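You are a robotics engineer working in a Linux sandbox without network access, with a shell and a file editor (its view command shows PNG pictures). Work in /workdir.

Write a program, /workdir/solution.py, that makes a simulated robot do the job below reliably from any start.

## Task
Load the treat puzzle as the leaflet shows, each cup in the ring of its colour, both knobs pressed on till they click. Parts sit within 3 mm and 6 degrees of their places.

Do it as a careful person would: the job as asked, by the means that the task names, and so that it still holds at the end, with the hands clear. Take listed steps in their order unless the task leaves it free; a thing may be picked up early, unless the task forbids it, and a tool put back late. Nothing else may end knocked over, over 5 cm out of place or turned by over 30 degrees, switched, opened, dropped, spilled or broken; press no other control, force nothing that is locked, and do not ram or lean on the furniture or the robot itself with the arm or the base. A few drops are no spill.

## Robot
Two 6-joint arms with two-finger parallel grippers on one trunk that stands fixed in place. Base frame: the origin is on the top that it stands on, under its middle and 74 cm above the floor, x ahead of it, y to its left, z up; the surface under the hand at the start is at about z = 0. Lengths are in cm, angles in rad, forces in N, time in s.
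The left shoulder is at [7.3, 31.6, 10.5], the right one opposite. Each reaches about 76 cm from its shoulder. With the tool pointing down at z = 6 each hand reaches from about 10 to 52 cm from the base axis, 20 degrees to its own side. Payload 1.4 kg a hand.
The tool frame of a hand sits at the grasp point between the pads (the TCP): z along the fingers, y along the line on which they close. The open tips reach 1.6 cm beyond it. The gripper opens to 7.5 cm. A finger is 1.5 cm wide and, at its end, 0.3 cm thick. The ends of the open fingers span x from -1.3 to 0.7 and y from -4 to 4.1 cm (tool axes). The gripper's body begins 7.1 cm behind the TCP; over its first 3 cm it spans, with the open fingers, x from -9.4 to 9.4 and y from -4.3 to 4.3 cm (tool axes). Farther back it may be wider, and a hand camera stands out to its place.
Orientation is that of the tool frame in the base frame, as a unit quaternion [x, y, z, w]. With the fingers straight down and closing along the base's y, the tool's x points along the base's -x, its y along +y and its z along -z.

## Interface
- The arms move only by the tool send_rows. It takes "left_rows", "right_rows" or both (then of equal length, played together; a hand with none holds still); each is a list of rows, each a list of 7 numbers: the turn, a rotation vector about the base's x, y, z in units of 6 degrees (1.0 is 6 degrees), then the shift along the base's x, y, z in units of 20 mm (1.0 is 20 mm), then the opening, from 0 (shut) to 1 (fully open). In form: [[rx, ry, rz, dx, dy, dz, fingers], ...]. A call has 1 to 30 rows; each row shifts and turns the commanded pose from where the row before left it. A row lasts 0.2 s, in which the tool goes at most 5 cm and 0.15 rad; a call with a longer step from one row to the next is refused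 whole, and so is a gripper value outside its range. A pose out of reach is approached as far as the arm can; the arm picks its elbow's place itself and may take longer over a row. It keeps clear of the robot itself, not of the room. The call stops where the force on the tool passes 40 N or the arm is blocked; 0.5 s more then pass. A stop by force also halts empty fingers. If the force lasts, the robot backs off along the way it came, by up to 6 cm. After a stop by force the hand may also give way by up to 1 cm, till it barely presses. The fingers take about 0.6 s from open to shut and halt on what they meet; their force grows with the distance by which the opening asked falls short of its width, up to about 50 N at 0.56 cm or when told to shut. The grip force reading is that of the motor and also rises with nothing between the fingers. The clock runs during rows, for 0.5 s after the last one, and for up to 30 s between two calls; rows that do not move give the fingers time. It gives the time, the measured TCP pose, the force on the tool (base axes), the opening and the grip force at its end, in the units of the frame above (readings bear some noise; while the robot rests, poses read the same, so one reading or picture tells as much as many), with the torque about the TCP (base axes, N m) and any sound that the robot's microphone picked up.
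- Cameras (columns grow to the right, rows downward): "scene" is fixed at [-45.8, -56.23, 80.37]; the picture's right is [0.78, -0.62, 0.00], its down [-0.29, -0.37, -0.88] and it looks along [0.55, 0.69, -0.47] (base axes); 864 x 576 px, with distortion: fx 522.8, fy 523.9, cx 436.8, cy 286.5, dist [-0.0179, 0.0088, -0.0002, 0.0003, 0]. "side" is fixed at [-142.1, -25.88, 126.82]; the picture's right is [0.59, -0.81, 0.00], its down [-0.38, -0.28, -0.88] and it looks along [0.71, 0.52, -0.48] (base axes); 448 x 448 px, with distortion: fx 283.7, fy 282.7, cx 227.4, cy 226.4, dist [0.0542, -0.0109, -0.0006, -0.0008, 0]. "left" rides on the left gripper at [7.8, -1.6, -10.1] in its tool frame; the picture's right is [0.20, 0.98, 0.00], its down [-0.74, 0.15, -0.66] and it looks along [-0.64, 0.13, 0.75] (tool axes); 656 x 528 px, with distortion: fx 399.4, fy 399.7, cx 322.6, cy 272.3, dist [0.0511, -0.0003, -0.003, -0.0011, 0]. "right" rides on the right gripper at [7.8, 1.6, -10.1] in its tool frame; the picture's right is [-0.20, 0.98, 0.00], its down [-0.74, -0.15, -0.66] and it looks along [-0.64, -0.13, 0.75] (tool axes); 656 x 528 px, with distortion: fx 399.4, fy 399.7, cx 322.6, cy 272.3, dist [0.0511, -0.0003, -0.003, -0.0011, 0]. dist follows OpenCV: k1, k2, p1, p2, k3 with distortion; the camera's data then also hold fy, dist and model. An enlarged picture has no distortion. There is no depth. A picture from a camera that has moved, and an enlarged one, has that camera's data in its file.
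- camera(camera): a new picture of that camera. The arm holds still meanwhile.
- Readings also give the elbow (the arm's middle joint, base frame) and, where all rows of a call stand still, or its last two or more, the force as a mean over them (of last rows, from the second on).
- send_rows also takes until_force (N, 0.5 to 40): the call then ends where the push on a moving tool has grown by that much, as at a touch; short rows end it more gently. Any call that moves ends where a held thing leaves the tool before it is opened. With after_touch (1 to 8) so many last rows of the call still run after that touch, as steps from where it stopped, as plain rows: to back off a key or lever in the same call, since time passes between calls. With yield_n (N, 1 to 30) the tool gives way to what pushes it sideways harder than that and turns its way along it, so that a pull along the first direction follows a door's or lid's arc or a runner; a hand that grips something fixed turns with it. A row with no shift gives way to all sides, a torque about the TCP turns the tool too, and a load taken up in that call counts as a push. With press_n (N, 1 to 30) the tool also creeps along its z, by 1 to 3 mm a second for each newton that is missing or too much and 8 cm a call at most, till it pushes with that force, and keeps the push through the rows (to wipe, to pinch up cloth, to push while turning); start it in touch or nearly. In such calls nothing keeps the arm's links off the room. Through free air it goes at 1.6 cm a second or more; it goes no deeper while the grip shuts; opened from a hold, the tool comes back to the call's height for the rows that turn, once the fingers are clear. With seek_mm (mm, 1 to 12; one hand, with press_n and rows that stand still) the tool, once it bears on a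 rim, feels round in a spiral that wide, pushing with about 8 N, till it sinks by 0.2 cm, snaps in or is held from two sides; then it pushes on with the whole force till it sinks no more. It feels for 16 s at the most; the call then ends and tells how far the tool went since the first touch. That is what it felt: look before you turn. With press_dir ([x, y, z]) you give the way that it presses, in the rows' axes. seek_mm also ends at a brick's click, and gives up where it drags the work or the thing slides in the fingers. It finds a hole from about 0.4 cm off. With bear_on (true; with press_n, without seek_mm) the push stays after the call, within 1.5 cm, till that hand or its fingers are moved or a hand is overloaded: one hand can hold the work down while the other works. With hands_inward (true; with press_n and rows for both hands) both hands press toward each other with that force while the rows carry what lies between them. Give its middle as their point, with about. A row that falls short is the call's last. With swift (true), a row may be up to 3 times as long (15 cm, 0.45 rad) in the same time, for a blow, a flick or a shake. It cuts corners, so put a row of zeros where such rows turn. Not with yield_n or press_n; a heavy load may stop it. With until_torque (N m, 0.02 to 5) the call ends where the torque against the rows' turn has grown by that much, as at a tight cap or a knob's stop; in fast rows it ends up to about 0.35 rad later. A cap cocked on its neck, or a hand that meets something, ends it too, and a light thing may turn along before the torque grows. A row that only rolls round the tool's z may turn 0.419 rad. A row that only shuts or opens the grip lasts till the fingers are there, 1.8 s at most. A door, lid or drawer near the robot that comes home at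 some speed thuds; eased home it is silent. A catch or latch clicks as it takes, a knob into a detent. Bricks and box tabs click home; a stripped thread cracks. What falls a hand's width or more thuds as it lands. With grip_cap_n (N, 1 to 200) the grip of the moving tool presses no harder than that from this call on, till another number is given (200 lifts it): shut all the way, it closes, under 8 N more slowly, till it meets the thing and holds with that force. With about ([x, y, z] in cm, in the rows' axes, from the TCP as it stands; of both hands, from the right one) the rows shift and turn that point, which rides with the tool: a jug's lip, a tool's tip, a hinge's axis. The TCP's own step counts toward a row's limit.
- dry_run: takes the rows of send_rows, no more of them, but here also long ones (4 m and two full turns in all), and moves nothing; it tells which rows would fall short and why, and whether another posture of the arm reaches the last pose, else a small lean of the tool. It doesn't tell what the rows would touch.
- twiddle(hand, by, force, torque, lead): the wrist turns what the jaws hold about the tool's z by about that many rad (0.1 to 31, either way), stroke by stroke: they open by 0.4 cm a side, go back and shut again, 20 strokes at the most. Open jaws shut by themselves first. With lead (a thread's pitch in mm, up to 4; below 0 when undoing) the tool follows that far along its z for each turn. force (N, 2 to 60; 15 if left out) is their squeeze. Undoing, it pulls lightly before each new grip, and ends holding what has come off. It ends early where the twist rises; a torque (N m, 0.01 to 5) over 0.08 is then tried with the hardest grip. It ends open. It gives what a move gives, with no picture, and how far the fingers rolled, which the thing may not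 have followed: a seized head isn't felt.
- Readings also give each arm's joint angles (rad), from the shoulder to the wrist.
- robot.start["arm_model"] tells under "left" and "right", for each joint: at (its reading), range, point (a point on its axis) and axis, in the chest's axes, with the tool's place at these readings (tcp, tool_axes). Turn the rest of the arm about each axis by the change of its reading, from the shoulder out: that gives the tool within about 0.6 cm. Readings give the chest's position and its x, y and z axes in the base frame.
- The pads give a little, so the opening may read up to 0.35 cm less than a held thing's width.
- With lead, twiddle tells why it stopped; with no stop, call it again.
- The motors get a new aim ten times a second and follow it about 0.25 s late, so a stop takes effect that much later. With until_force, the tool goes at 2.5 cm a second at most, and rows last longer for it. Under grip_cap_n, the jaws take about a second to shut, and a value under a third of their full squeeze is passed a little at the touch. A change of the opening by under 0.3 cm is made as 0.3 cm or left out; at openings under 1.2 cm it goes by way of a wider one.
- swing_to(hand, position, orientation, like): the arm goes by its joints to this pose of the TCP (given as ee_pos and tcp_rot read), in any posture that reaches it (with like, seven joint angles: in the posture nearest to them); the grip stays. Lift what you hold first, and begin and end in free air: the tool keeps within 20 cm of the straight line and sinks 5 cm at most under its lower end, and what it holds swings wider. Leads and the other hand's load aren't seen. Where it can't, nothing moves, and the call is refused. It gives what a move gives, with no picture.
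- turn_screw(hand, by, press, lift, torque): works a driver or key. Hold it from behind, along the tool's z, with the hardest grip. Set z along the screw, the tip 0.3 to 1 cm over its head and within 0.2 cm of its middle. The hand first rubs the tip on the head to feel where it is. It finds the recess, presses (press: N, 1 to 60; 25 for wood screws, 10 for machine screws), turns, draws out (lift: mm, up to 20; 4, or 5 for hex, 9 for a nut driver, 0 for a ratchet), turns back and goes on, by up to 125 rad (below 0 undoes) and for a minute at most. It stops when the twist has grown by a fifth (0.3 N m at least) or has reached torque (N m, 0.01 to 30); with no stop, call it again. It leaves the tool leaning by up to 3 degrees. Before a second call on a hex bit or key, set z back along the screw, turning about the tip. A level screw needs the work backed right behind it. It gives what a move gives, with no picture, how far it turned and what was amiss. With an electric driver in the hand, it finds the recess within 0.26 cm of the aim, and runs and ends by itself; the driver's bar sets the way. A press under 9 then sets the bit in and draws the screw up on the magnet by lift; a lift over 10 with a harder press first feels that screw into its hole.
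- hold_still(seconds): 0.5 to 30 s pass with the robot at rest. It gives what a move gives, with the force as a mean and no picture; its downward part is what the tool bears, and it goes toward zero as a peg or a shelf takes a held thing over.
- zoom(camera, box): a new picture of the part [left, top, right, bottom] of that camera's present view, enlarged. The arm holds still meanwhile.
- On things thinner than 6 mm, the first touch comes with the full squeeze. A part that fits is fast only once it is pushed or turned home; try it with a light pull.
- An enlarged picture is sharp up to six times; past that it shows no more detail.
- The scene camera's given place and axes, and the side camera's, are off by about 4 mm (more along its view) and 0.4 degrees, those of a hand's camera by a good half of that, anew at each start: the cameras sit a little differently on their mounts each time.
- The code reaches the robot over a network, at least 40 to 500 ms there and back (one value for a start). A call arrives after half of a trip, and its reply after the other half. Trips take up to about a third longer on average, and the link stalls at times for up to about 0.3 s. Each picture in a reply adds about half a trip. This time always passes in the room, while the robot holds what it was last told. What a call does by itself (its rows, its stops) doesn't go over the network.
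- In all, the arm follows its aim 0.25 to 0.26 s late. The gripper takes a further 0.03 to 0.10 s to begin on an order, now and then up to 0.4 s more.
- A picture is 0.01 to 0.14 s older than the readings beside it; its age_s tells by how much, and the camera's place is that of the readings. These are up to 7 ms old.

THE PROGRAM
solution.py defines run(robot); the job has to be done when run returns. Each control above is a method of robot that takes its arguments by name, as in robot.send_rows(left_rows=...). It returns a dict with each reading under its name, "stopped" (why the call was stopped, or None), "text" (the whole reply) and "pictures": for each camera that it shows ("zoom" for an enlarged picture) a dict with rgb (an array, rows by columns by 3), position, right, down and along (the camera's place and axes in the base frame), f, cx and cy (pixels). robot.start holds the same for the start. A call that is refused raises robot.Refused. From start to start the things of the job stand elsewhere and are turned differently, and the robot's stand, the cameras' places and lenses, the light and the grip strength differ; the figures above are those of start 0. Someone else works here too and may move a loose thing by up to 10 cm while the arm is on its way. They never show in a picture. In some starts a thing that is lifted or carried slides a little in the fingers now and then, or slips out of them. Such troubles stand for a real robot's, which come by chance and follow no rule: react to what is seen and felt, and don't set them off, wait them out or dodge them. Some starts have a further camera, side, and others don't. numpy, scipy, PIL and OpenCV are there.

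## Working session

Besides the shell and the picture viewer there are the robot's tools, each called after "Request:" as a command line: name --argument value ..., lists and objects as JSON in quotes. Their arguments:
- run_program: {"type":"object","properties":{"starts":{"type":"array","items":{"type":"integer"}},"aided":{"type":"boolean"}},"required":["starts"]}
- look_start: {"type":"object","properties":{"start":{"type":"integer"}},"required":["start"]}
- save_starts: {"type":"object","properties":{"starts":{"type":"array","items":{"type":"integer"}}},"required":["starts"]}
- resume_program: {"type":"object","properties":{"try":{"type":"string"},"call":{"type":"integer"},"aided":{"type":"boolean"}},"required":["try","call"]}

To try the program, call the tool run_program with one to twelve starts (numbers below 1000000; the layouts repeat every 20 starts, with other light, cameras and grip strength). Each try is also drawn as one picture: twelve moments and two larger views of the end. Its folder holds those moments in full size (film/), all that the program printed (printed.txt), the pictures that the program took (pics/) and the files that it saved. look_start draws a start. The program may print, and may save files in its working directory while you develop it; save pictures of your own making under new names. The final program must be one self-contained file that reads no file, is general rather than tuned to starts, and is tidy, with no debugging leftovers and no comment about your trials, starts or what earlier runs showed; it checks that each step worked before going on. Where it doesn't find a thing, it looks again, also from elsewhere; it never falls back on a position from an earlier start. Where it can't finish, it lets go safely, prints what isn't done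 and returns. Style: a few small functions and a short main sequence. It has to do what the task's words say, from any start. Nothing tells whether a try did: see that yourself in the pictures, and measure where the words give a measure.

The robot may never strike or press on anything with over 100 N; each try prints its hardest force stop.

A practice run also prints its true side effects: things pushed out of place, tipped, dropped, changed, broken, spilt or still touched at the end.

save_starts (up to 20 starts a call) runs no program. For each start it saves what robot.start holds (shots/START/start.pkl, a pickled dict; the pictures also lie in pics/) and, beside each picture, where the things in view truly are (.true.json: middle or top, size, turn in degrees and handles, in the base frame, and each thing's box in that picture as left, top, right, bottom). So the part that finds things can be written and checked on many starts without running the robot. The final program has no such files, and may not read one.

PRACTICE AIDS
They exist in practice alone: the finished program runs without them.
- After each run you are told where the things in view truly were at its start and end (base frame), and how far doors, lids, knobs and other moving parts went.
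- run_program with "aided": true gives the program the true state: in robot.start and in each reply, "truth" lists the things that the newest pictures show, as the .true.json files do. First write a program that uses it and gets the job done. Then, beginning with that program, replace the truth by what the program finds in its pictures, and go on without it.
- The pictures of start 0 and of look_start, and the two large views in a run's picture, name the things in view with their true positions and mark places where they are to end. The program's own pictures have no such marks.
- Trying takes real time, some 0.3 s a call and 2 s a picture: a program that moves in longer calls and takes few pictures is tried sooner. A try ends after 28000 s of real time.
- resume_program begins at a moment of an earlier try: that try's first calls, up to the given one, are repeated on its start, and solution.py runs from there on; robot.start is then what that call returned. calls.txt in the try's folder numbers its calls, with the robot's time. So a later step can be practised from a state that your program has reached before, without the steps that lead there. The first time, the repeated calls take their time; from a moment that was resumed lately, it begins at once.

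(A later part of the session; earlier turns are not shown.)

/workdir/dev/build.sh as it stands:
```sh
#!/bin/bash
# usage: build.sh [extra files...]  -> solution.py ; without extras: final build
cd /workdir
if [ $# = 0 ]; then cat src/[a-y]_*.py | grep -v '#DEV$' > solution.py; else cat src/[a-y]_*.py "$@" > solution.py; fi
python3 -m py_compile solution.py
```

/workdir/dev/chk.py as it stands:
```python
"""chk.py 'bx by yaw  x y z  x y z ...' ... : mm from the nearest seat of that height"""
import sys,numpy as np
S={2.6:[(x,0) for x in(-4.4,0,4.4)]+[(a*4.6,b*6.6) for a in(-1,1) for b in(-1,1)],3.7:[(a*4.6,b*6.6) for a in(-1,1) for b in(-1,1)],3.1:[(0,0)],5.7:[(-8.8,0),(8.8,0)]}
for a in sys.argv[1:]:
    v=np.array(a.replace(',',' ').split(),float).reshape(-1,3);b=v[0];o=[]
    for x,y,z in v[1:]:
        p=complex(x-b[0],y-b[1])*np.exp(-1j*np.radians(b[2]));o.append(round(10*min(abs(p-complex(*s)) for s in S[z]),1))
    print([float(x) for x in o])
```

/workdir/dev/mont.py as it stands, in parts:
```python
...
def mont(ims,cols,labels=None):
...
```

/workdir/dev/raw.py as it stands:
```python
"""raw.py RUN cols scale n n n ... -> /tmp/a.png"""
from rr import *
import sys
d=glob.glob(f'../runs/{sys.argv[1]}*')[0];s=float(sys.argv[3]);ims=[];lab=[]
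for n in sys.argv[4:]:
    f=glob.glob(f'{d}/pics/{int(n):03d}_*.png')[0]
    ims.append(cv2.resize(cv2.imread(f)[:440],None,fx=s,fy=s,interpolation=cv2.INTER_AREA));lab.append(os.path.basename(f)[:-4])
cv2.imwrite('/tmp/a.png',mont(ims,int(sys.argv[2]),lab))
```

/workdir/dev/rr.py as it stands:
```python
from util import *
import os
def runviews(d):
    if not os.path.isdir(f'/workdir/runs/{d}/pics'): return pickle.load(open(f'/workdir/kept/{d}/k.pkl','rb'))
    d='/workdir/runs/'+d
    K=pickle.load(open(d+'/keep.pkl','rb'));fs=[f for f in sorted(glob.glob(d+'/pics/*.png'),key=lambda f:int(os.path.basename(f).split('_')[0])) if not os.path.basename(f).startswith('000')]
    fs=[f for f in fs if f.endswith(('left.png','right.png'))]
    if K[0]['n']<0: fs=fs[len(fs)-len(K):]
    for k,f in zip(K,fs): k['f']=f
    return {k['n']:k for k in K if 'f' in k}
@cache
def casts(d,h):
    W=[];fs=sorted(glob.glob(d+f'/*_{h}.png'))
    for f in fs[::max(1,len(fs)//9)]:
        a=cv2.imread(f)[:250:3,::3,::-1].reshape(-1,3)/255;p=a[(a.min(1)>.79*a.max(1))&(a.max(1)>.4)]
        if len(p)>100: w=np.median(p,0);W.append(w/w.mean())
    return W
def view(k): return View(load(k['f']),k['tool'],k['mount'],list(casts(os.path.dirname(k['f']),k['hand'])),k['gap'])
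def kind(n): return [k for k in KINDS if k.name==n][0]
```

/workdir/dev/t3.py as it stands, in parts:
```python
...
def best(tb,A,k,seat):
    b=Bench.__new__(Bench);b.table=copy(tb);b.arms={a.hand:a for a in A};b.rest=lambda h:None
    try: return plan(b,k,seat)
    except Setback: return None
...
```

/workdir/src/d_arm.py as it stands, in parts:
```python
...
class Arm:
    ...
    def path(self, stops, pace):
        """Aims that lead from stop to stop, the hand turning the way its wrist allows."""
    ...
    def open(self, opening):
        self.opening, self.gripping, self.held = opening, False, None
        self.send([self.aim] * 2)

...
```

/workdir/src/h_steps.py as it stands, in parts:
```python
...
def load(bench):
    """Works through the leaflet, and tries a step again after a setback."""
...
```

Request:
resume_program --try "042_start704" --call 638

```text
start 704: the program ran to its end; ended at 1093 s after 85 calls; force stops 0; side effects: none; picture: runs/043_start704/film.png
truly, at the start (base frame, cm): puzzle base middle [34.3, 14.3, 2.9], turned 84.0 degrees; mint treat middle [38.9, 50.8, 1.6], turned 50.0 degrees; liver treat middle [40.0, 44.6, 1.6], turned 42.0 degrees; mint treat middle [32.9, 42.7, 1.6], turned -112.0 degrees; liver treat middle [27.9, 48.9, 1.6], turned -63.0 degrees; mint treat middle [27.9, 40.7, 1.6], turned 61.0 degrees; liver treat middle [35.7, 34.9, 1.6], turned -46.0 degrees; mint treat middle [23.4, 43.0, 1.6], turned -86.0 degrees; hiding cup middle [29.5, -6.4, 2.7], turned 160.0 degrees; hiding cup middle [32.8, -23.8, 2.7], turned -73.0 degrees; hiding cup middle [10.1, -12.6, 1.9], turned -60.0 degrees; hiding cup middle [23.8, -14.9, 2.7], turned -71.0 degrees; bone cover middle [39.6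, -15.2, 2.1], turned -85.0 degrees; lock knob middle [21.3, 52.0, 2.1], turned -13.0 degrees; lock knob middle [21.7, 38.3, 2.1], turned -30.0 degrees; treat parts board middle [30.6, 43.5, 0.6], turned -86.0 degrees
truly, at the end (base frame, cm): puzzle base middle [34.3, 14.3, 2.9], turned 84.0 degrees; mint treat middle [28.1, 19.5, 2.6], turned -67.0 degrees; liver treat middle [34.4, 14.3, 2.6], turned -70.0 degrees; mint treat middle [41.3, 18.2, 2.6], turned 108.0 degrees; liver treat middle [34.7, 18.6, 2.6], turned 172.0 degrees; mint treat middle [40.4, 9.1, 2.6], turned 101.0 degrees; liver treat middle [33.9, 9.9, 2.6], turned 17.0 degrees; mint treat middle [27.2, 10.3, 2.6], turned -121.0 degrees; hiding cup middle [27.2, 10.4, 3.7], turned -129.0 degrees; hiding cup middle [40.3, 9.0, 3.7], turned -66.0 degrees; hiding cup middle [41.3, 18.2, 3.7], turned 56.0 degrees; hiding cup middle [28.1, 19.5, 3.7], turned 179.0 degrees; bone cover middle [34.2, 14.3, 3.1], turned -96.0 degrees; lock knob middle [21.8, 52.3, 2.1], turned -14.0 degrees; lock knob middle [22.0, 38.6, 2.1], turned -31.0 degrees; treat parts board middle [30.9, 43.8, 0.6], turned -87.0 degrees
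STUCK ok, end of test
```

```bash
cd /workdir; grep -v "lower\|   base" runs/043_start704/log.txt | cut -c1-190 | head -70
```

```text
#9 962s LOOK left [24.  0.] [21.9  3.4]
#10 962s    seen left 
#13 973s LOOK right [33.3 13.5] [26.9  3.3]
#14 973s    seen right purp[38.3 -1.6  2.7]L-0.17
#17 981s PLAN purple cup False left 4.3 tilt -23 [38.4  0.7  3.6] -91 [32.4 43.3  4.5] 128 tilt 45
#19 986s    seen left purp[39.2 -3.5  2.9]L-0.19
#19 986s    grip 0.1 0.1 [-1.   0.  -0.1] [ 0.9 -1.9  0.1]
#25 997s    pick [1.1 2.1 1.7] 52 0.73
#27 1000s    pick [-0.2  0.3  0.2] 51 0.71
#30 1005s    open [ 0.1  0.4 -0.5] 6.14
#31 1007s    shut [-0.1  1.2 -1.4] 4.64
#48 1039s    seen left purp[32.3 44.4  1.1]
#50 1039s PLAN purple cup True left -0.3 tilt 0 [32.3 44.4  3.8] 30 [27.9 20.6  4.5] -19 tilt 0
#52 1046s    seen left purp[33.1 43.8  0.8]
#52 1046s    grip 0.0 0.0 [ 0.7  0.7 -0. ] [ 0.8 -0.6 -0.4]
#56 1052s    pick [-0.8 -1.1  0.1] 72 1.0
#58 1056s    pick [ 0.9  0.2 -0.1] 72 1.0
#59 1057s    open [0.4 0.5 0.1] 6.02
#60 1059s    shut [ 0.4  0.3 -2.3] 4.54
#64 1065s    held [-0.   0.   0.3] [ 0.1  0.1 -0. ] 35 34 0.8 
#64 1065s    seen left 
#68 1073s    sight 134 0.87 [-1.1 -0.5  0. ]
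#68 1073s    miss [0.9 0.1 3.7]
#71 1076s    sight 126 0.84 [-1.2  0.3 -0.1]
#71 1076s    miss [ 1.3 -0.1 -0.3]
#76 1082s    sight 124 0.86 [0.6 0.3 0.1]
#76 1082s    miss [-0.1 -0.3 -0.3]
#81 1087s    sight 94 0.9 [ 1.   0.  -0.1]
#81 1087s    seated? [-0.3 -0.   0.9]
#85 1092s    sight 191 0.92 [-1.1  0.8 -0.2]
#85 1092s RESULT purple cup [-0.2  0.3 -0. ] 16 0.89
```

```bash
cd /workdir/dev; cat > q5.py <<'E'
from rr import *
import sys
for r in sys.argv[1:]:
    d=glob.glob(f'../runs/{r}*')[0];s=''
    for f in sorted(glob.glob(d+'/pics/*.json'),key=lambda f:int(os.path.basename(f).split('_')[0])):
        n=os.path.basename(f).split('_')
        if 100<int(n[0])<330: s+=f"{n[0]}{n[1][0]}{np.round(json.load(open(f))['position']).astype(int).tolist()} ".replace(', ',',')
    print(s)
E
python3 q5.py 042_start712 042_start719
```

```text
106l[26,12,13] 111l[26,12,19] 115l[18,11,23] 119l[7,20,19] 123l[8,20,13] 126l[8,19,12] 136l[28,9,19] 142l[28,8,14] 148l[28,8,14] 153l[28,8,14] 159l[28,8,13] 164l[28,8,18] 168l[21,37,20] 173l[20,37,15] 175l[20,37,13] 182l[19,14,20] 186l[19,14,15] 193l[19,14,15] 198l[19,14,14] 202l[19,14,20] 207l[28,25,20] 211l[29,26,15] 214l[28,26,13] 221l[17,-4,20] 227l[18,-5,16] 230l[18,-5,15] 234l[18,-5,15] 239l[18,-5,20] 243l[19,22,20] 246l[18,23,15] 249l[18,23,13] 255l[41,15,20] 260l[42,15,15] 266l[42,15,15] 269l[42,15,15] 274l[42,15,15] 278l[42,15,14] 282l[42,15,19] 288l[42,37,21] 293l[41,37,16] 297l[41,37,21] 301l[26,41,21] 307l[25,42,16] 310l[25,42,14] 318l[42,3,21] 323l[42,2,16] 328l[42,2,16] 
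103l[32,42,14] 105l[32,42,12] 112l[29,0,19] 116l[29,0,14] 122l[30,-1,14] 125l[30,-1,14] 134l[29,-1,13] 139l[30,0,18] 143l[28,35,20] 147l[28,35,15] 152l[28,35,20] 156l[18,38,20] 159l[17,38,15] 162l[17,38,13] 170l[19,20,20] 173l[19,20,15] 175l[19,20,15] 180l[19,20,14] 184l[19,20,20] 188l[25,21,20] 192l[24,21,14] 194l[24,21,13] 202l[19,5,20] 205l[19,5,15] 208l[19,5,15] 213l[19,5,14] 217l[19,5,20] 221l[31,50,20] 226l[31,51,15] 228l[32,52,14] 234l[42,25,20] 239l[42,25,15] 243l[42,25,15] 246l[42,25,14] 251l[42,25,20] 255l[28,45,19] 259l[29,45,14] 262l[29,45,13] 268l[30,12,19] 273l[31,12,14] 279l[31,12,14] 282l[31,12,13] 286l[30,12,19] 289l[22,18,22] 293l[28,20,22] 296l[16,22,22] 300r[16,-11,22] 304r[32,-29,16] 311r[35,-27,12] 314r[35,-26,9] 320r[30,1,17] 326r[30,2,15] 
```

```bash
cd /workdir/dev; python3 raw.py 042_start712 4 0.55 288 293 297 301; cp /tmp/a.png /tmp/b.png; python3 raw.py 042_start719 4 0.55 143 147 152 156; python3 -c "
import cv2,numpy as np
cv2.imwrite('/tmp/a.png',np.vstack([cv2.imread('/tmp/b.png'),cv2.imread('/tmp/a.png')]))"
```

```text
(no output)
```

View /tmp/a.png

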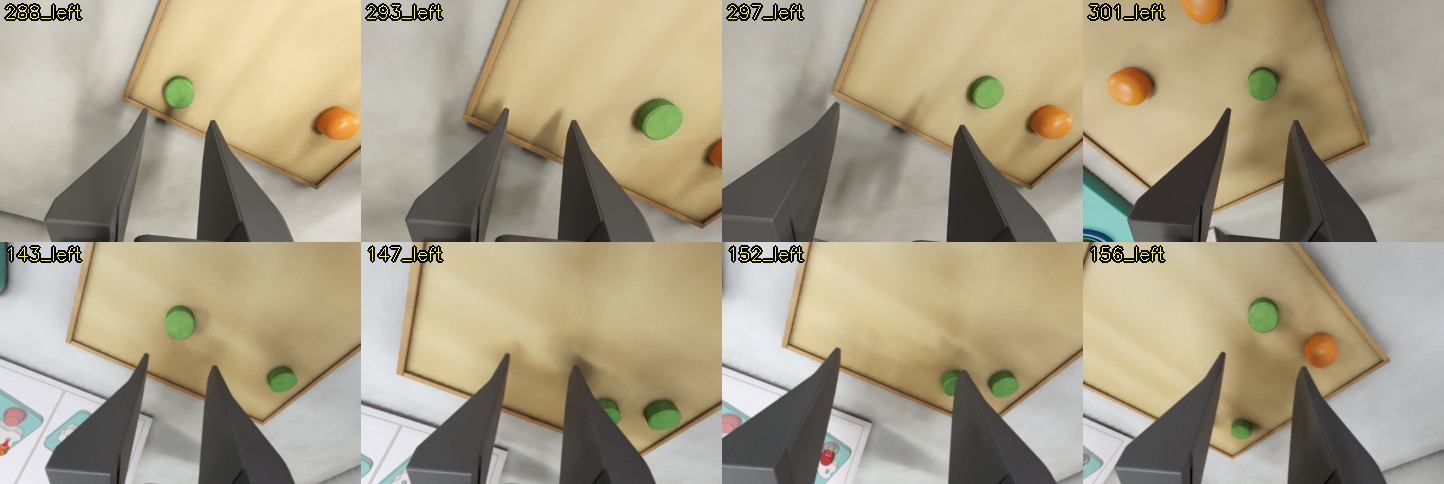

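```bash
cd /workdir; dev/build.sh; python3 /tmp/unused.py; awk 'length>120' solution.py | wc -l; diff final_v1.py solution.py; cp solution.py final_v2.py
```

```text
unused: ['_', '__init__', '_eye', 'run']
undefined: ['reason', 'setback']
0
53c53,54
< EDGE_COLOURS = {**COLOURS, "red": COLOURS["red"] + [(7, 21, 0.5, 1)]}       # a glossy wall mirrors the tray
---
> # Toward its edge, a glossy cup takes on colour from the tray or the plate.
> EDGE_COLOURS = {**COLOURS, "red": COLOURS["red"] + [(7, 21, 0.5, 1)], "purple": [(228, 342, 0.2, 1)]}
```

Request:
run_program --starts '[802,805,806,808,811,813,815,817,804,814,816,819]'

```text
start 802: the program ran to its end; ended at 939 s after 615 calls; force stops 0; side effects: none; picture: runs/044_start802/film.png
truly, at the start (base frame, cm): puzzle base middle [20.9, 9.2, 2.9], turned -100.0 degrees; mint treat middle [38.3, 39.0, 1.6], turned -134.0 degrees; liver treat middle [36.2, 32.5, 1.6], turned 96.0 degrees; mint treat middle [42.8, 21.3, 0.8], turned -65.0 degrees; liver treat middle [30.7, 30.2, 1.6], turned -90.0 degrees; mint treat middle [23.3, 38.0, 1.6], turned -90.0 degrees; hiding cup middle [30.6, -12.6, 2.7], turned 143.0 degrees; hiding cup middle [28.6, -25.4, 2.7], turned 73.0 degrees; hiding cup middle [13.9, -11.7, 1.9], turned -118.0 degrees; hiding cup middle [20.8, -24.5, 2.7], turned 29.0 degrees; bone cover middle [37.3, -23.1, 2.1], turned -98.0 degrees; cup parts board middle [29.6, -21.9, 0.6], turned -98.0 degrees; treat parts board middle [30.5, 38.0, 0.6], turned -90.0 degrees; puzzle leaflet middle [59.8, 10.6, 13.3], turned -92.0 degrees; poodle ear middle [40.5, -28.7, -17.8], turned -90.0 degrees; poodle ear middle [40.5, -34.5, -17.8], turned -90.0 degrees
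truly, at the end (base frame, cm): puzzle base middle [20.9, 9.2, 2.9], turned -100.0 degrees; mint treat middle [28.2, 12.6, 2.6], turned 143.0 degrees; hiding cup middle [28.3, 12.5, 3.7], turned -1.0 degrees; hiding cup middle [15.3, 14.8, 3.7], turned -15.0 degrees; hiding cup middle [13.6, 5.9, 3.7], turned -72.0 degrees; hiding cup middle [26.6, 3.4, 3.7], turned -164.0 degrees; bone cover middle [20.9, 9.2, 3.1], turned -100.0 degrees; lock knob middle [19.3, 0.5, 5.7], turned -35.0 degrees; lock knob middle [22.5, 17.9, 5.7], turned 122.0 degrees; treat parts board middle [30.5, 38.0, 0.6], turned -90.0 degrees; cup parts board middle [29.6, -21.9, 0.6], turned -98.0 degrees; mane ring middle [21.3, -45.7, -18.6], turned -90.0 degrees; poodle neck middle [33.0, -46.3, -17.6], turned -90.0 degrees; poodle head middle [31.0, -35.1, -17.1], turned -90.0 degrees; head parts board middle [30.5, -37.5, -19.6], turned -90.0 degrees; poodle tail middle [40.5, -46.3, -17.4], turned -90.0 degrees
truly, parts that move: pink gift box right front ear turns from 90 (shut) to 0 (open) degrees: -0 at the start, -0 to -0 on the way, -0 at the end; pink gift box front wall turns from 90 (shut) to 0 (open) degrees: 0 at the start, 0 to 0 on the way, 0 at the end; pink gift box left front ear turns from 90 (shut) to 0 (open) degrees: -0 at the start, -0 to -0 on the way, -0 at the end
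Setback: the mint treat has moved
The puzzle is loaded.

start 805: the program ran to its end; ended at 998 s after 588 calls; force stops 0; side effects: none; picture: runs/044_start805/film.png
truly, at the start (base frame, cm): puzzle base middle [27.8, 12.7, 2.9], turned 12.0 degrees; mint treat middle [38.5, 44.4, 1.6], turned 65.0 degrees; liver treat middle [32.8, 42.4, 1.6], turned -62.0 degrees; mint treat middle [35.6, 37.4, 1.6], turned -160.0 degrees; liver treat middle [37.8, 26.1, 0.8], turned -78.0 degrees; mint treat middle [18.1, 50.5, 1.6], turned 165.0 degrees; hiding cup middle [26.0, -9.7, 2.7], turned -64.0 degrees; hiding cup middle [29.0, -18.3, 2.7], turned 100.0 degrees; hiding cup middle [13.6, -5.7, 1.9], turned -134.0 degrees; hiding cup middle [5.9, -7.9, 1.9], turned 177.0 degrees; bone cover middle [38.3, -14.0, 2.1], turned -90.0 degrees; lock knob middle [33.4, 32.9, 2.1], turned -5.0 degrees; treat parts board middle [27.8, 42.1, 0.6], turned -90.0 degrees; cup parts board middle [30.5, -14.0, 0.6], turned -90.0 degrees; puzzle leaflet middle [57.3, 12.2, 13.3], turned -87.0 degrees
truly, at the end (base frame, cm): puzzle base middle [27.8, 12.7, 2.9], turned 12.0 degrees; hiding cup middle [22.1, 18.3, 3.7], turned -81.0 degrees; hiding cup middle [24.6, 5.3, 3.7], turned 141.0 degrees; hiding cup middle [33.7, 7.1, 3.7], turned -152.0 degrees; hiding cup middle [31.1, 20.2, 3.7], turned 69.0 degrees; bone cover middle [27.9, 12.7, 3.1], turned -168.0 degrees; lock knob middle [19.2, 10.9, 5.7], turned -24.0 degrees; lock knob middle [36.4, 14.5, 5.7], turned 40.0 degrees; treat parts board middle [27.8, 42.1, 0.6], turned -90.0 degrees; cup parts board middle [30.5, -14.0, 0.6], turned -90.0 degrees; puzzle leaflet middle [57.3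, 12.2, 13.3], turned -87.0 degrees
Setback: the liver treat has slipped
The puzzle is loaded.

start 806: the program ran to its end; ended at 1200 s after 842 calls; force stops 0; side effects: none; picture: runs/044_start806/film.png
truly, at the start (base frame, cm): puzzle base middle [34.4, 26.2, 2.9], turned -91.0 degrees; mint treat middle [35.1, 44.2, 1.6], turned -110.0 degrees; liver treat middle [23.2, 44.3, 1.6], turned 142.0 degrees; mint treat middle [33.4, 50.1, 1.6], turned 80.0 degrees; liver treat middle [28.2, 43.5, 1.6], turned 36.0 degrees; mint treat middle [27.8, 50.6, 1.6], turned 23.0 degrees; liver treat middle [41.2, 47.6, 1.6], turned -135.0 degrees; mint treat middle [20.0, 54.8, 1.6], turned 36.0 degrees; hiding cup middle [26.8, 5.3, 2.7], turned -5.0 degrees; hiding cup middle [30.2, -9.0, 2.7], turned -90.0 degrees; hiding cup middle [10.0, 0.4, 1.9], turned 156.0 degrees; hiding cup middle [7.7, -8.9, 1.9], turned -135.0 degrees; bone cover middle [38.3, -4.0, 2.1], turned -90.0 degrees; lock knob middle [20.1, 60.1, 2.1], turned -114.0 degrees; lock knob middle [21.9, 49.0, 2.1], turned -171.0 degrees; treat parts board middle [30.5, 53.0, 0.6], turned -90.0 degrees
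truly, at the end (base frame, cm): puzzle base middle [25.6, 25.9, 2.9], turned -90.0 degrees; mint treat middle [19.0, 21.4, 2.6], turned -135.0 degrees; liver treat middle [25.4, 21.5, 2.6], turned -167.0 degrees; mint treat middle [32.2, 21.3, 2.6], turned 115.0 degrees; liver treat middle [25.6, 25.9, 2.6], turned -34.0 degrees; mint treat middle [32.3, 30.5, 2.6], turned -119.0 degrees; liver treat middle [25.7, 30.4, 2.6], turned 156.0 degrees; mint treat middle [19.0, 30.5, 2.6], turned 12.0 degrees; hiding cup middle [32.2, 30.5, 3.7], turned 16.0 degrees; hiding cup middle [18.9, 30.5, 3.7], turned 6.0 degrees; hiding cup middle [18.9, 21.3, 3.7], turned -110.0 degrees; hiding cup middle [32.1, 21.2, 3.7], turned -134.0 degrees; bone cover middle [25.5, 25.9, 3.1], turned -90.0 degrees; lock knob middle [25.5, 17.1, 5.7], turned -168.0 degrees; lock knob middle [25.6, 34.7, 5.7], turned 135.0 degrees; treat parts board middle [30.5, 53.0, 0.6], turned -90.0 degrees
Setback: the base is not where it was seen
Setback: the bone is not where it was seen
Setback: the purple cup has slipped
The puzzle is loaded.

start 808: the program ran to its end; ended at 972 s after 728 calls; force stops 0; side effects: none; picture: runs/044_start808/film.png
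truly, at the start (base frame, cm): puzzle base middle [30.0, 6.8, 2.9], turned 1.0 degrees; mint treat middle [38.8, 40.6, 1.6], turned 0.0 degrees; liver treat middle [39.5, 28.9, 1.6], turned 37.0 degrees; mint treat middle [34.1, 25.0, 1.6], turned 175.0 degrees; liver treat middle [20.2, 36.1, 1.6], turned 15.0 degrees; mint treat middle [28.1, 36.5, 1.6], turned 92.0 degrees; liver treat middle [34.6, 33.4, 1.6], turned -50.0 degrees; mint treat middle [20.2, 31.1, 1.6], turned 1.0 degrees; hiding cup middle [29.5, -18.3, 2.7], turned -82.0 degrees; hiding cup middle [31.1, -28.2, 2.7], turned -82.0 degrees; hiding cup middle [20.7, -15.9, 2.7], turned -128.0 degrees; hiding cup middle [22.6, -31.9, 2.7], turned 51.0 degrees; bone cover middle [38.4, -22.1, 2.1], turned -82.0 degrees; lock knob middle [22.1, 40.9, 2.1], turned -90.0 degrees; lock knob middle [29.4, 25.6, 2.1], turned -65.0 degrees; treat parts board middle [29.4, 33.4, 0.6], turned -90.0 degrees
truly, at the end (base frame, cm): puzzle base middle [36.7, 5.5, 2.9], turned 3.0 degrees; mint treat middle [41.6, -0.9, 2.6], turned -53.0 degrees; liver treat middle [32.3, 5.4, 2.6], turned -3.0 degrees; mint treat middle [31.8, 11.8, 2.6], turned 151.0 degrees; liver treat middle [41.2, 5.7, 2.6], turned -54.0 degrees; mint treat middle [32.5, -1.3, 2.6], turned 37.0 degrees; liver treat middle [36.7, 5.6, 2.6], turned -75.0 degrees; mint treat middle [40.9, 12.3, 2.6], turned 27.0 degrees; hiding cup middle [31.7, 11.8, 3.7], turned -51.0 degrees; hiding cup middle [32.3, -1.3, 3.7], turned -39.0 degrees; hiding cup middle [41.5, -1.0, 3.7], turned -111.0 degrees; hiding cup middle [41.0, 12.4, 3.7], turned 125.0 degrees; bone cover middle [36.7, 5.5, 3.1], turned -177.0 degrees; lock knob middle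 [45.5, 5.9, 5.7], turned 171.0 degrees; lock knob middle [27.9, 5.1, 5.7], turned -90.0 degrees; treat parts board middle [29.4, 33.4, 0.6], turned -90.0 degrees
Setback: the mint treat has slipped
The puzzle is loaded.

start 811: the program ran to its end; ended at 831 s after 551 calls; force stops 0; side effects: none; picture: runs/044_start811/film.png
truly, at the start (base frame, cm): puzzle base middle [21.5, 13.8, 2.9], turned 89.0 degrees; mint treat middle [41.1, 43.8, 1.6], turned -139.0 degrees; liver treat middle [45.6, 20.3, 0.8], turned 132.0 degrees; mint treat middle [40.3, 35.7, 1.6], turned -3.0 degrees; liver treat middle [22.5, 36.1, 1.6], turned -146.0 degrees; mint treat middle [33.6, 42.4, 1.6], turned 8.0 degrees; liver treat middle [27.4, 34.5, 1.6], turned -9.0 degrees; mint treat middle [23.3, 43.0, 1.6], turned -90.0 degrees; hiding cup middle [26.7, -14.1, 2.7], turned 89.0 degrees; hiding cup middle [32.0, -21.2, 2.7], turned -83.0 degrees; hiding cup middle [11.3, -14.7, 1.9], turned -30.0 degrees; hiding cup middle [24.3, -22.2, 2.7], turned -83.0 degrees; bone cover middle [39.4, -15.3, 2.1], turned -83.0 degrees; lock knob middle [25.9, 48.2, 2.1], turned 74.0 degrees; lock knob middle [37.1, 50.7, 2.1], turned 134.0 degrees; treat parts board middle [30.5, 43.0, 0.6], turned -90.0 degrees
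truly, at the end (base frame, cm): puzzle base middle [21.5, 13.8, 2.9], turned 89.0 degrees; hiding cup middle [14.8, 9.3, 3.7], turned 28.0 degrees; hiding cup middle [28.0, 9.2, 3.7], turned -69.0 degrees; hiding cup middle [28.1, 18.4, 3.7], turned -90.0 degrees; hiding cup middle [15.0, 18.4, 3.7], turned -25.0 degrees; bone cover middle [21.5, 13.7, 3.1], turned -90.0 degrees; lock knob middle [21.4, 5.0, 5.7], turned 73.0 degrees; lock knob middle [21.6, 22.6, 5.7], turned 13.0 degrees; treat parts board middle [30.5, 43.0, 0.6], turned -90.0 degrees; cup parts board middle [31.7, -16.2, 0.6], turned -83.0 degrees; puzzle leaflet middle [59.6, 20.3, 13.3], turned -88.0 degrees
The puzzle is loaded.

start 813: the program ran to its end; ended at 1184 s after 751 calls; force stops 0; side effects: none; picture: runs/044_start813/film.png
truly, at the start (base frame, cm): puzzle base middle [26.7, 9.8, 2.9], turned -23.0 degrees; mint treat middle [37.5, 45.5, 1.6], turned -90.0 degrees; liver treat middle [38.8, 32.5, 1.6], turned 117.0 degrees; mint treat middle [36.2, 27.6, 1.6], turned -68.0 degrees; liver treat middle [32.5, 46.2, 1.6], turned -33.0 degrees; mint treat middle [30.9, 39.3, 1.6], turned -139.0 degrees; liver treat middle [30.7, 30.2, 1.6], turned -90.0 degrees; mint treat middle [20.7, 40.9, 1.6], turned -67.0 degrees; hiding cup middle [28.3, -11.7, 2.7], turned -86.0 degrees; hiding cup middle [31.1, -23.0, 2.7], turned -13.0 degrees; hiding cup middle [8.9, -10.9, 1.9], turned 11.0 degrees; hiding cup middle [23.9, -23.2, 2.7], turned 113.0 degrees; bone cover middle [39.0, -19.8, 2.1], turned -93.0 degrees; lock knob middle [40.1, 39.1, 2.1], turned 157.0 degrees; lock knob middle [24.8, 31.9, 2.1], turned 18.0 degrees; treat parts board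 middle [30.5, 38.0, 0.6], turned -90.0 degrees
truly, at the end (base frame, cm): puzzle base middle [26.7, 9.8, 2.9], turned -23.0 degrees; hiding cup middle [25.0, 17.8, 3.7], turned -106.0 degrees; hiding cup middle [19.9, 5.5, 3.7], turned 28.0 degrees; hiding cup middle [28.4, 1.9, 3.7], turned 37.0 degrees; hiding cup middle [33.5, 14.1, 3.7], turned -179.0 degrees; bone cover middle [26.8, 9.8, 3.1], turned -22.0 degrees; lock knob middle [34.9, 6.5, 5.7], turned 106.0 degrees; lock knob middle [18.6, 13.2, 5.7], turned -33.0 degrees; treat parts board middle [30.4, 38.0, 0.6], turned -90.0 degrees; cup parts board middle [31.2, -19.3, 0.6], turned -93.0 degrees; poodle neck middle [33.0, -46.3, -17.6], turned -90.0 degrees; mane ring middle [21.3, -45.7, -18.6], turned -90.0 degrees; head parts board middle [30.5, -37.5, -19.6], turned -90.0 degrees; poodle tail middle [40.5, -46.3, -17.4], turned -90.0 degrees
Setback: the liver treat has slipped
Setback: the liver treat needs another grip
Setback: the liver treat is not where it was seen
Setback: the liver treat needs another grip
Setback: the liver treat needs another grip
The puzzle is loaded.

start 815: the program ran to its end; ended at 1092 s after 650 calls; force stops 0; side effects: none; picture: runs/044_start815/film.png
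truly, at the start (base frame, cm): puzzle base middle [20.1, 9.6, 2.9], turned 11.0 degrees; mint treat middle [35.6, 47.8, 1.6], turned -33.0 degrees; liver treat middle [32.3, 36.5, 1.6], turned -2.0 degrees; mint treat middle [32.9, 29.6, 1.6], turned 44.0 degrees; liver treat middle [17.1, 28.7, 1.6], turned 147.0 degrees; mint treat middle [23.9, 45.3, 1.6], turned -113.0 degrees; liver treat middle [38.8, 23.9, 0.8], turned -23.0 degrees; mint treat middle [18.0, 35.3, 1.6], turned -7.0 degrees; hiding cup middle [24.3, -9.5, 2.7], turned -21.0 degrees; hiding cup middle [23.7, -27.5, 2.7], turned -95.0 degrees; hiding cup middle [2.2, -13.7, 1.9], turned 85.0 degrees; bone cover middle [33.3, -19.0, 2.1], turned -90.0 degrees; lock knob middle [18.3, 40.5, 2.1], turned -9.0 degrees; lock knob middle [22.2, 29.8, 2.1], turned 60.0 degrees; treat parts board middle [25.5, 38.0, 0.6], turned -90.0 degrees; cup parts board middle [25.5, -19.0, 0.6], turned -90.0 degrees
truly, at the end (base frame, cm): puzzle base middle [25.2, 8.5, 2.9], turned 7.0 degrees; mint treat middle [19.7, 14.6, 2.6], turned -146.0 degrees; liver treat middle [20.9, 7.9, 2.6], turned -54.0 degrees; mint treat middle [21.5, 1.5, 2.6], turned 81.0 degrees; liver treat middle [29.4, 9.2, 2.6], turned -26.0 degrees; mint treat middle [30.6, 2.6, 2.6], turned -105.0 degrees; liver treat middle [25.2, 8.5, 2.6], turned 15.0 degrees; mint treat middle [28.9, 15.8, 2.6], turned -179.0 degrees; hiding cup middle [19.7, 14.5, 3.7], turned -16.0 degrees; hiding cup middle [21.4, 1.3, 3.7], turned -29.0 degrees; hiding cup middle [30.5, 2.6, 3.7], turned 15.0 degrees; hiding cup middle [29.0, 15.7, 3.7], turned -173.0 degrees; bone cover middle [25.1, 8.5, 3.1], turned -173.0 degrees; lock knob middle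 [33.9, 9.6, 5.7], turned 148.0 degrees; lock knob middle [16.4, 7.4, 5.7], turned 5.0 degrees; treat parts board middle [25.5, 38.0, 0.6], turned -90.0 degrees
The puzzle is loaded.

start 817: the program ran to its end; ended at 898 s after 560 calls; force stops 0; side effects: none; picture: runs/044_start817/film.png
truly, at the start (base frame, cm): puzzle base middle [29.3, 15.7, 2.9], turned 5.0 degrees; mint treat middle [32.3, 32.0, 1.6], turned -110.0 degrees; liver treat middle [41.6, 46.2, 1.6], turned 77.0 degrees; mint treat middle [23.0, 42.2, 1.6], turned -100.0 degrees; liver treat middle [36.6, 46.7, 1.6], turned -31.0 degrees; mint treat middle [30.2, 46.3, 1.6], turned -179.0 degrees; liver treat middle [32.6, 37.4, 1.6], turned 71.0 degrees; mint treat middle [37.5, 39.6, 1.6], turned 4.0 degrees; hiding cup middle [30.0, -9.0, 2.7], turned -90.0 degrees; hiding cup middle [24.3, -23.6, 2.7], turned -89.0 degrees; hiding cup middle [22.5, -10.9, 2.7], turned 58.0 degrees; hiding cup middle [13.7, -15.7, 1.9], turned 19.0 degrees; bone cover middle [38.3, -14.0, 2.1], turned -90.0 degrees; lock knob middle [41.5, 35.1, 2.1], turned -17.0 degrees; lock knob middle [24.2, 35.3, 2.1], turned 131.0 degrees; treat parts board middle [31.4, 42.3, 0.6], turned -84.0 degrees
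truly, at the end (base frame, cm): puzzle base middle [29.3, 15.7, 2.9], turned 5.0 degrees; mint treat middle [34.4, 9.6, 2.6], turned -47.0 degrees; liver treat middle [33.7, 16.0, 2.6], turned 47.0 degrees; liver treat middle [29.3, 15.7, 2.6], turned -87.0 degrees; mint treat middle [25.3, 8.7, 2.6], turned -176.0 degrees; liver treat middle [24.9, 15.3, 2.6], turned 29.0 degrees; mint treat middle [24.1, 21.8, 2.6], turned -62.0 degrees; hiding cup middle [24.1, 21.9, 3.7], turned -86.0 degrees; hiding cup middle [25.3, 8.6, 3.7], turned -36.0 degrees; hiding cup middle [34.4, 9.4, 3.7], turned -157.0 degrees; hiding cup middle [33.3, 22.7, 3.7], turned -113.0 degrees; bone cover middle [29.3, 15.7, 3.1], turned 5.0 degrees; lock knob middle [38.1, 16.4, 5.7], turned -88.0 degrees; lock knob middle [20.5, 14.9, 5.7], turned 88.0 degrees; treat parts board middle [31.4, 42.3, 0.6], turned -84.0 degrees; poodle neck middle [33.0, -41.3, -17.6], turned -90.0 degrees
Setback: the mint treat has slipped
The puzzle is loaded.

start 804: the program ran to its end; ended at 1143 s after 604 calls; force stops 0; side effects: none; picture: runs/044_start804/film.png
truly, at the start (base frame, cm): puzzle base middle [34.3, 14.3, 2.9], turned 84.0 degrees; mint treat middle [38.9, 50.8, 1.6], turned 50.0 degrees; liver treat middle [40.0, 44.6, 1.6], turned 42.0 degrees; mint treat middle [32.9, 42.7, 1.6], turned -112.0 degrees; liver treat middle [27.9, 48.9, 1.6], turned -63.0 degrees; mint treat middle [27.9, 40.7, 1.6], turned 61.0 degrees; liver treat middle [35.7, 34.9, 1.6], turned -46.0 degrees; mint treat middle [23.4, 43.0, 1.6], turned -86.0 degrees; hiding cup middle [29.5, -6.4, 2.7], turned 160.0 degrees; hiding cup middle [32.8, -23.8, 2.7], turned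 -73.0 degrees; hiding cup middle [10.1, -12.6, 1.9], turned -60.0 degrees; hiding cup middle [23.8, -14.9, 2.7], turned -71.0 degrees; bone cover middle [39.6, -15.2, 2.1], turned -85.0 degrees; lock knob middle [21.3, 52.0, 2.1], turned -13.0 degrees; lock knob middle [21.7, 38.3, 2.1], turned -30.0 degrees; treat parts board middle [30.6, 43.5, 0.6], turned -86.0 degrees
truly, at the end (base frame, cm): puzzle base middle [34.3, 14.3, 2.9], turned 84.0 degrees; mint treat middle [28.2, 19.5, 2.6], turned 44.0 degrees; liver treat middle [34.2, 14.3, 2.6], turned -68.0 degrees; mint treat middle [41.3, 18.2, 2.6], turned 108.0 degrees; liver treat middle [34.7, 18.6, 2.6], turned 173.0 degrees; mint treat middle [40.3, 9.1, 2.6], turned 101.0 degrees; liver treat middle [33.9, 9.9, 2.6], turned -17.0 degrees; mint treat middle [27.3, 10.3, 2.6], turned -121.0 degrees; hiding cup middle [27.2, 10.3, 3.7], turned -131.0 degrees; hiding cup middle [40.3, 9.0, 3.7], turned -66.0 degrees; hiding cup middle [41.3, 18.3, 3.7], turned 58.0 degrees; hiding cup middle [28.1, 19.5, 3.7], turned -27.0 degrees; bone cover middle [34.2, 14.3, 3.1], turned -96.0 degrees; lock knob middle [33.4, 5.5, 5.7], turned -20.0 degrees; lock knob middle [35.2, 23.1, 5.7], turned -155.0 degrees; treat parts board middle [30.6, 43.5, 0.6], turned -86.0 degrees
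The puzzle is loaded.

start 814: the program ran to its end; ended at 1113 s after 782 calls; force stops 0; side effects: none; picture: runs/044_start814/film.png
truly, at the start (base frame, cm): puzzle base middle [24.4, 28.0, 2.9], turned -178.0 degrees; mint treat middle [39.8, 62.8, 1.6], turned -146.0 degrees; liver treat middle [40.5, 53.0, 1.6], turned 48.0 degrees; mint treat middle [41.5, 36.0, 0.8], turned -46.0 degrees; liver treat middle [20.0, 62.5, 1.6], turned 163.0 degrees; mint treat middle [32.6, 47.3, 1.6], turned -101.0 degrees; liver treat middle [35.7, 57.3, 1.6], turned 8.0 degrees; mint treat middle [21.0, 52.4, 1.6], turned 173.0 degrees; hiding cup middle [20.3, 11.2, 1.9], turned -152.0 degrees; hiding cup middle [32.0, -6.1, 2.7], turned 10.0 degrees; hiding cup middle [9.3, 1.4, 1.9], turned -25.0 degrees; hiding cup middle [7.4, -9.8, 1.9], turned 66.0 degrees; bone cover middle [39.3, -2.7, 2.1], turned -87.0 degrees; lock knob middle [25.0, 61.6, 2.1], turned -118.0 degrees; lock knob middle [26.4, 43.6, 2.1], turned -27.0 degrees; treat parts board middle [31.4, 53.7, 0.6], turned -86.0 degrees
truly, at the end (base frame, cm): puzzle base middle [24.4, 28.0, 2.9], turned -178.0 degrees; mint treat middle [29.3, 21.7, 2.6], turned -117.0 degrees; liver treat middle [24.5, 28.0, 2.6], turned -70.0 degrees; mint treat middle [19.6, 34.4, 2.6], turned -165.0 degrees; mint treat middle [28.8, 34.8, 2.6], turned 156.0 degrees; liver treat middle [28.8, 28.2, 2.6], turned -112.0 degrees; hiding cup middle [29.2, 21.5, 3.7], turned -33.0 degrees; hiding cup middle [28.8, 34.8, 3.7], turned -123.0 degrees; hiding cup middle [19.5, 34.4, 3.7], turned 121.0 degrees; hiding cup middle [20.1, 21.2, 3.7], turned -68.0 degrees; bone cover middle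 [24.4, 28.0, 3.1], turned 3.0 degrees; lock knob middle [15.6, 27.7, 5.7], turned -160.0 degrees; lock knob middle [33.2, 28.4, 5.7], turned -159.0 degrees; treat parts board middle [30.7, 53.5, 0.6], turned -85.0 degrees; poodle neck middle [33.0, -31.3, -17.6], turned -90.0 degrees; poodle tail middle [40.5, -31.3, -17.4], turned -90.0 degrees
Setback: the liver treat has slipped
Setback: the mint treat has slipped
Setback: the yellow cup has moved
The puzzle is loaded.

start 816: the program ran to its end; ended at 902 s after 626 calls; force stops 0; side effects: none; picture: runs/044_start816/film.png
truly, at the start (base frame, cm): puzzle base middle [30.4, -0.6, 2.9], turned 166.0 degrees; mint treat middle [37.1, 36.4, 1.6], turned -86.0 degrees; liver treat middle [41.3, 24.1, 1.6], turned 129.0 degrees; mint treat middle [36.8, 19.7, 1.6], turned 89.0 degrees; liver treat middle [28.7, 29.8, 1.6], turned 148.0 degrees; mint treat middle [30.1, 25.0, 1.6], turned 38.0 degrees; liver treat middle [31.4, 20.6, 1.6], turned -86.0 degrees; mint treat middle [23.4, 27.9, 1.6], turned -86.0 degrees; hiding cup middle [28.9, -25.8, 2.7], turned -80.0 degrees; hiding cup middle [30.4, -39.0, 2.7], turned -171.0 degrees; hiding cup middle [21.1, -24.5, 2.7], turned 102.0 degrees; hiding cup middle [23.1, -37.0, 2.7], turned -80.0 degrees; bone cover middle [37.9, -29.3, 2.1], turned -80.0 degrees; lock knob middle [22.7, 35.3, 2.1], turned -86.0 degrees; lock knob middle [22.1, 19.6, 2.1], turned 39.0 degrees; cup parts board middle [30.3, -30.7, 0.6], turned -80.0 degrees
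truly, at the end (base frame, cm): puzzle base middle [30.4, -0.6, 2.9], turned 166.0 degrees; mint treat middle [27.6, 6.9, 2.6], turned -161.0 degrees; liver treat middle [30.4, -0.7, 2.6], turned 100.0 degrees; mint treat middle [33.2, -8.1, 2.6], turned 89.0 degrees; liver treat middle [34.7, -1.7, 2.6], turned 117.0 degrees; mint treat middle [36.5, 4.7, 2.6], turned -22.0 degrees; liver treat middle [26.2, 0.4, 2.6], turned -100.0 degrees; mint treat middle [24.3, -5.9, 2.6], turned -41.0 degrees; hiding cup middle [33.2, -8.2, 3.7], turned -6.0 degrees; hiding cup middle [36.4, 4.6, 3.7], turned -114.0 degrees; hiding cup middle [27.5, 6.8, 3.7], turned 160.0 degrees; hiding cup middle [24.3, -5.9, 3.7], turned 9.0 degrees; bone cover middle [30.3, -0.6, 3.1], turned -14.0 degrees; lock knob middle [38.9, -2.8, 5.7], turned 170.0 degrees; lock knob middle [21.8, 1.5, 5.7], turned 8.0 degrees; cup parts board middle [30.3, -30.7, 0.6], turned -80.0 degrees
Setback: the base is not where it was seen
The puzzle is loaded.

start 819: the program ran to its end; ended at 800 s after 584 calls; force stops 0; side effects: none; picture: runs/044_start819/film.png
truly, at the start (base frame, cm): puzzle base middle [32.8, 13.0, 2.9], turned -89.0 degrees; mint treat middle [36.1, 51.4, 1.6], turned -153.0 degrees; liver treat middle [40.6, 46.3, 1.6], turned -55.0 degrees; mint treat middle [35.8, 39.0, 1.6], turned -47.0 degrees; liver treat middle [30.5, 50.0, 1.6], turned -90.0 degrees; mint treat middle [27.1, 28.3, 0.8], turned -85.0 degrees; liver treat middle [28.1, 34.9, 1.6], turned -164.0 degrees; mint treat middle [23.3, 43.0, 1.6], turned -90.0 degrees; hiding cup middle [28.7, -12.1, 2.7], turned 42.0 degrees; hiding cup middle [30.3, -19.4, 2.7], turned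 -95.0 degrees; hiding cup middle [7.5, -14.9, 1.9], turned 113.0 degrees; hiding cup middle [22.5, -18.7, 2.7], turned -95.0 degrees; bone cover middle [38.8, -15.2, 2.1], turned -95.0 degrees; lock knob middle [21.9, 49.1, 2.1], turned -33.0 degrees; lock knob middle [20.3, 35.4, 2.1], turned 82.0 degrees; treat parts board middle [30.5, 43.0, 0.6], turned -90.0 degrees
truly, at the end (base frame, cm): puzzle base middle [32.8, 13.0, 2.9], turned -89.0 degrees; mint treat middle [39.6, 8.5, 2.6], turned 146.0 degrees; liver treat middle [32.9, 8.7, 2.6], turned -12.0 degrees; mint treat middle [26.1, 17.4, 2.6], turned -90.0 degrees; mint treat middle [39.3, 17.8, 2.6], turned 78.0 degrees; liver treat middle [32.7, 17.4, 2.6], turned 135.0 degrees; hiding cup middle [39.2, 17.7, 3.7], turned 69.0 degrees; hiding cup middle [26.1, 17.4, 3.7], turned -67.0 degrees; hiding cup middle [26.3, 8.3, 3.7], turned 105.0 degrees; hiding cup middle [39.5, 8.6, 3.7], turned 39.0 degrees; bone cover middle [32.8, 12.9, 3.1], turned -89.0 degrees; lock knob middle [32.6, 21.8, 5.7], turned -154.0 degrees; lock knob middle [33.0, 4.2, 5.7], turned 5.0 degrees; treat parts board middle [30.5, 43.0, 0.6], turned -90.0 degrees; cup parts board middle [31.1, -14.5, 0.6], turned -95.0 degrees; mane ring middle [21.3, -40.7, -18.6], turned -90.0 degrees
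The puzzle is loaded.
```

```bash
cd /workdir/dev; python3 chk.py \
"20.9 9.2 -100 28.2 12.6 2.6 28.3 12.5 3.7 15.3 14.8 3.7 13.6 5.9 3.7 26.6 3.4 3.7 20.9 9.2 3.1 19.3 0.5 5.7 22.5 17.9 5.7" \
"27.8 12.7 12 22.1 18.3 3.7 24.6 5.3 3.7 33.7 7.1 3.7 31.1 20.2 3.7 27.9 12.7 3.1 19.2 10.9 5.7 36.4 14.5 5.7" \
"25.6 25.9 -90 19.0 21.4 2.6 25.4 21.5 2.6 32.2 21.3 2.6 25.6 25.9 2.6 32.3 30.5 2.6 25.7 30.4 2.6 19.0 30.5 2.6 32.2 30.5 3.7 18.9 30.5 3.7 18.9 21.3 3.7 32.1 21.2 3.7 25.5 25.9 3.1 25.5 17.1 5.7 25.6 34.7 5.7" \
"36.7 5.5 3 41.6 -0.9 2.6 32.3 5.4 2.6 31.8 11.8 2.6 41.2 5.7 2.6 32.5 -1.3 2.6 36.7 5.6 2.6 40.9 12.3 2.6 31.7 11.8 3.7 32.3 -1.3 3.7 41.5 -1.0 3.7 41.0 12.4 3.7 36.7 5.5 3.1 45.5 5.9 5.7 27.9 5.1 5.7" \
"21.5 13.8 89 14.8 9.3 3.7 28.0 9.2 3.7 28.1 18.4 3.7 15.0 18.4 3.7 21.5 13.7 3.1 21.4 5.0 5.7 21.6 22.6 5.7" \
"26.7 9.8 -23 25.0 17.8 3.7 19.9 5.5 3.7 28.4 1.9 3.7 33.5 14.1 3.7 26.8 9.8 3.1 34.9 6.5 5.7 18.6 13.2 5.7" \
"25.2 8.5 7 19.7 14.6 2.6 20.9 7.9 2.6 21.5 1.5 2.6 29.4 9.2 2.6 30.6 2.6 2.6 25.2 8.5 2.6 28.9 15.8 2.6 19.7 14.5 3.7 21.4 1.3 3.7 30.5 2.6 3.7 29.0 15.7 3.7 25.1 8.5 3.1 33.9 9.6 5.7 16.4 7.4 5.7" \
"29.3 15.7 5 34.4 9.6 2.6 33.7 16.0 2.6 29.3 15.7 2.6 25.3 8.7 2.6 24.9 15.3 2.6 24.1 21.8 2.6 24.1 21.9 3.7 25.3 8.6 3.7 34.4 9.4 3.7 33.3 22.7 3.7 29.3 15.7 3.1 38.1 16.4 5.7 20.5 14.9 5.7" \
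"34.3 14.3 84 28.2 19.5 2.6 34.2 14.3 2.6 41.3 18.2 2.6 34.7 18.6 2.6 40.3 9.1 2.6 33.9 9.9 2.6 27.3 10.3 2.6 27.2 10.3 3.7 40.3 9.0 3.7 41.3 18.3 3.7 28.1 19.5 3.7 34.2 14.3 3.1 33.4 5.5 5.7 35.2 23.1 5.7" \
"24.4 28.0 -178 29.3 21.7 2.6 24.5 28.0 2.6 19.6 34.4 2.6 28.8 34.8 2.6 28.8 28.2 2.6 29.2 21.5 3.7 28.8 34.8 3.7 19.5 34.4 3.7 20.1 21.2 3.7 24.4 28.0 3.1 15.6 27.7 5.7 33.2 28.4 5.7" \
"30.4 -0.6 166 27.6 6.9 2.6 30.4 -0.7 2.6 33.2 -8.1 2.6 34.7 -1.7 2.6 36.5 4.7 2.6 26.2 0.4 2.6 24.3 -5.9 2.6 33.2 -8.2 3.7 36.4 4.6 3.7 27.5 6.8 3.7 24.3 -5.9 3.7 30.3 -0.6 3.1 38.9 -2.8 5.7 21.8 1.5 5.7" \
"32.8 13.0 -89 39.6 8.5 2.6 32.9 8.7 2.6 26.1 17.4 2.6 39.3 17.8 2.6 32.7 17.4 2.6 39.2 17.7 3.7 26.1 17.4 3.7 26.3 8.3 3.7 39.5 8.6 3.7 32.8 12.9 3.1 32.6 21.8 5.7 33.0 4.2 5.7"
python3 ends.py 044; cp /tmp/a.png /tmp/e.png
cat > treats.py <<'E'
from rr import *
import sys
ims=[];lab=[]
for d in sorted(glob.glob(f'../runs/{sys.argv[1]}_*')):
    fs=sorted(glob.glob(d+'/pics/*.png'),key=lambda f:int(os.path.basename(f).split('_')[0]))[4:];best=[]
    for f in fs:
        im=cv2.imread(f)[:440];h=cv2.cvtColor(cv2.GaussianBlur(im,(0,0),1.5),cv2.COLOR_BGR2HSV).astype(int);H,Sa=h[...,0]*2,h[...,1]/255
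        t=np.uint8((H>150)&(H<200)&(Sa>.2))
        if t.sum()<15000: continue
        t=cv2.morphologyEx(t,cv2.MORPH_OPEN,np.ones((15,15)))
        hull=np.zeros_like(t);cv2.fillConvexPoly(hull,cv2.convexHull(cv2.findNonZero(t)),1)
        c=[]
        for m,mx in(((H>68)&(H<135)&(Sa>.33),4),((H>7)&(H<28)&(Sa>.33)&(Sa<.75),3)):
            m=cv2.morphologyEx(np.uint8(m)*hull,cv2.MORPH_OPEN,np.ones((15,15)));c.append(min(cv2.connectedComponents(m)[0]-1,mx))
        best.append((sum(c),len(best),f))
    f=max(best)[2];ims.append(cv2.resize(cv2.imread(f)[:440],None,fx=.55,fy=.55,interpolation=cv2.INTER_AREA));lab.append(d[-3:]+' '+os.path.basename(f)[:3])
cv2.imwrite('/tmp/a.png',mont(ims,4,lab))
E
python3 treats.py 044
```

```text
[0.2, 1.3, 1.3, 0.8, 1.2, 0.0, 0.8, 0.8]
[2.0, 0.7, 1.0, 1.9, 1.0, 0.3, 0.3]
[1.0, 2.0, 0.0, 0.0, 1.0, 1.4, 0.0, 0.0, 1.0, 1.0, 1.4, 1.0, 1.0, 0.0]
[0.6, 1.3, 0.6, 1.1, 0.6, 1.0, 0.6, 0.8, 1.5, 2.0, 0.9, 0.0, 0.6, 0.6]
[0.3, 1.2, 1.4, 1.2, 1.0, 0.5, 0.5]
[1.3, 0.3, 0.5, 0.3, 1.0, 1.7, 0.4]
[1.7, 0.9, 1.3, 2.3, 1.0, 0.0, 2.0, 1.3, 1.0, 1.1, 1.0, 1.0, 0.4, 0.7]
[0.9, 0.9, 0.0, 0.3, 0.2, 0.9, 0.5, 1.2, 1.4, 0.3, 0.0, 0.7, 0.5]
[0.7, 1.0, 0.5, 1.0, 1.1, 0.6, 1.2, 1.3, 0.9, 1.2, 1.3, 1.0, 0.5, 0.5]
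[1.5, 1.0, 0.4, 0.5, 0.5, 0.7, 0.5, 0.8, 0.8, 0.0, 0.1, 0.9]
[0.7, 1.0, 0.7, 0.5, 0.4, 0.9, 0.4, 1.1, 1.1, 1.2, 0.4, 1.0, 0.8, 0.7]
[1.2, 1.0, 0.9, 0.9, 0.2, 1.2, 0.9, 0.2, 0.9, 1.0, 0.5, 0.5]
```

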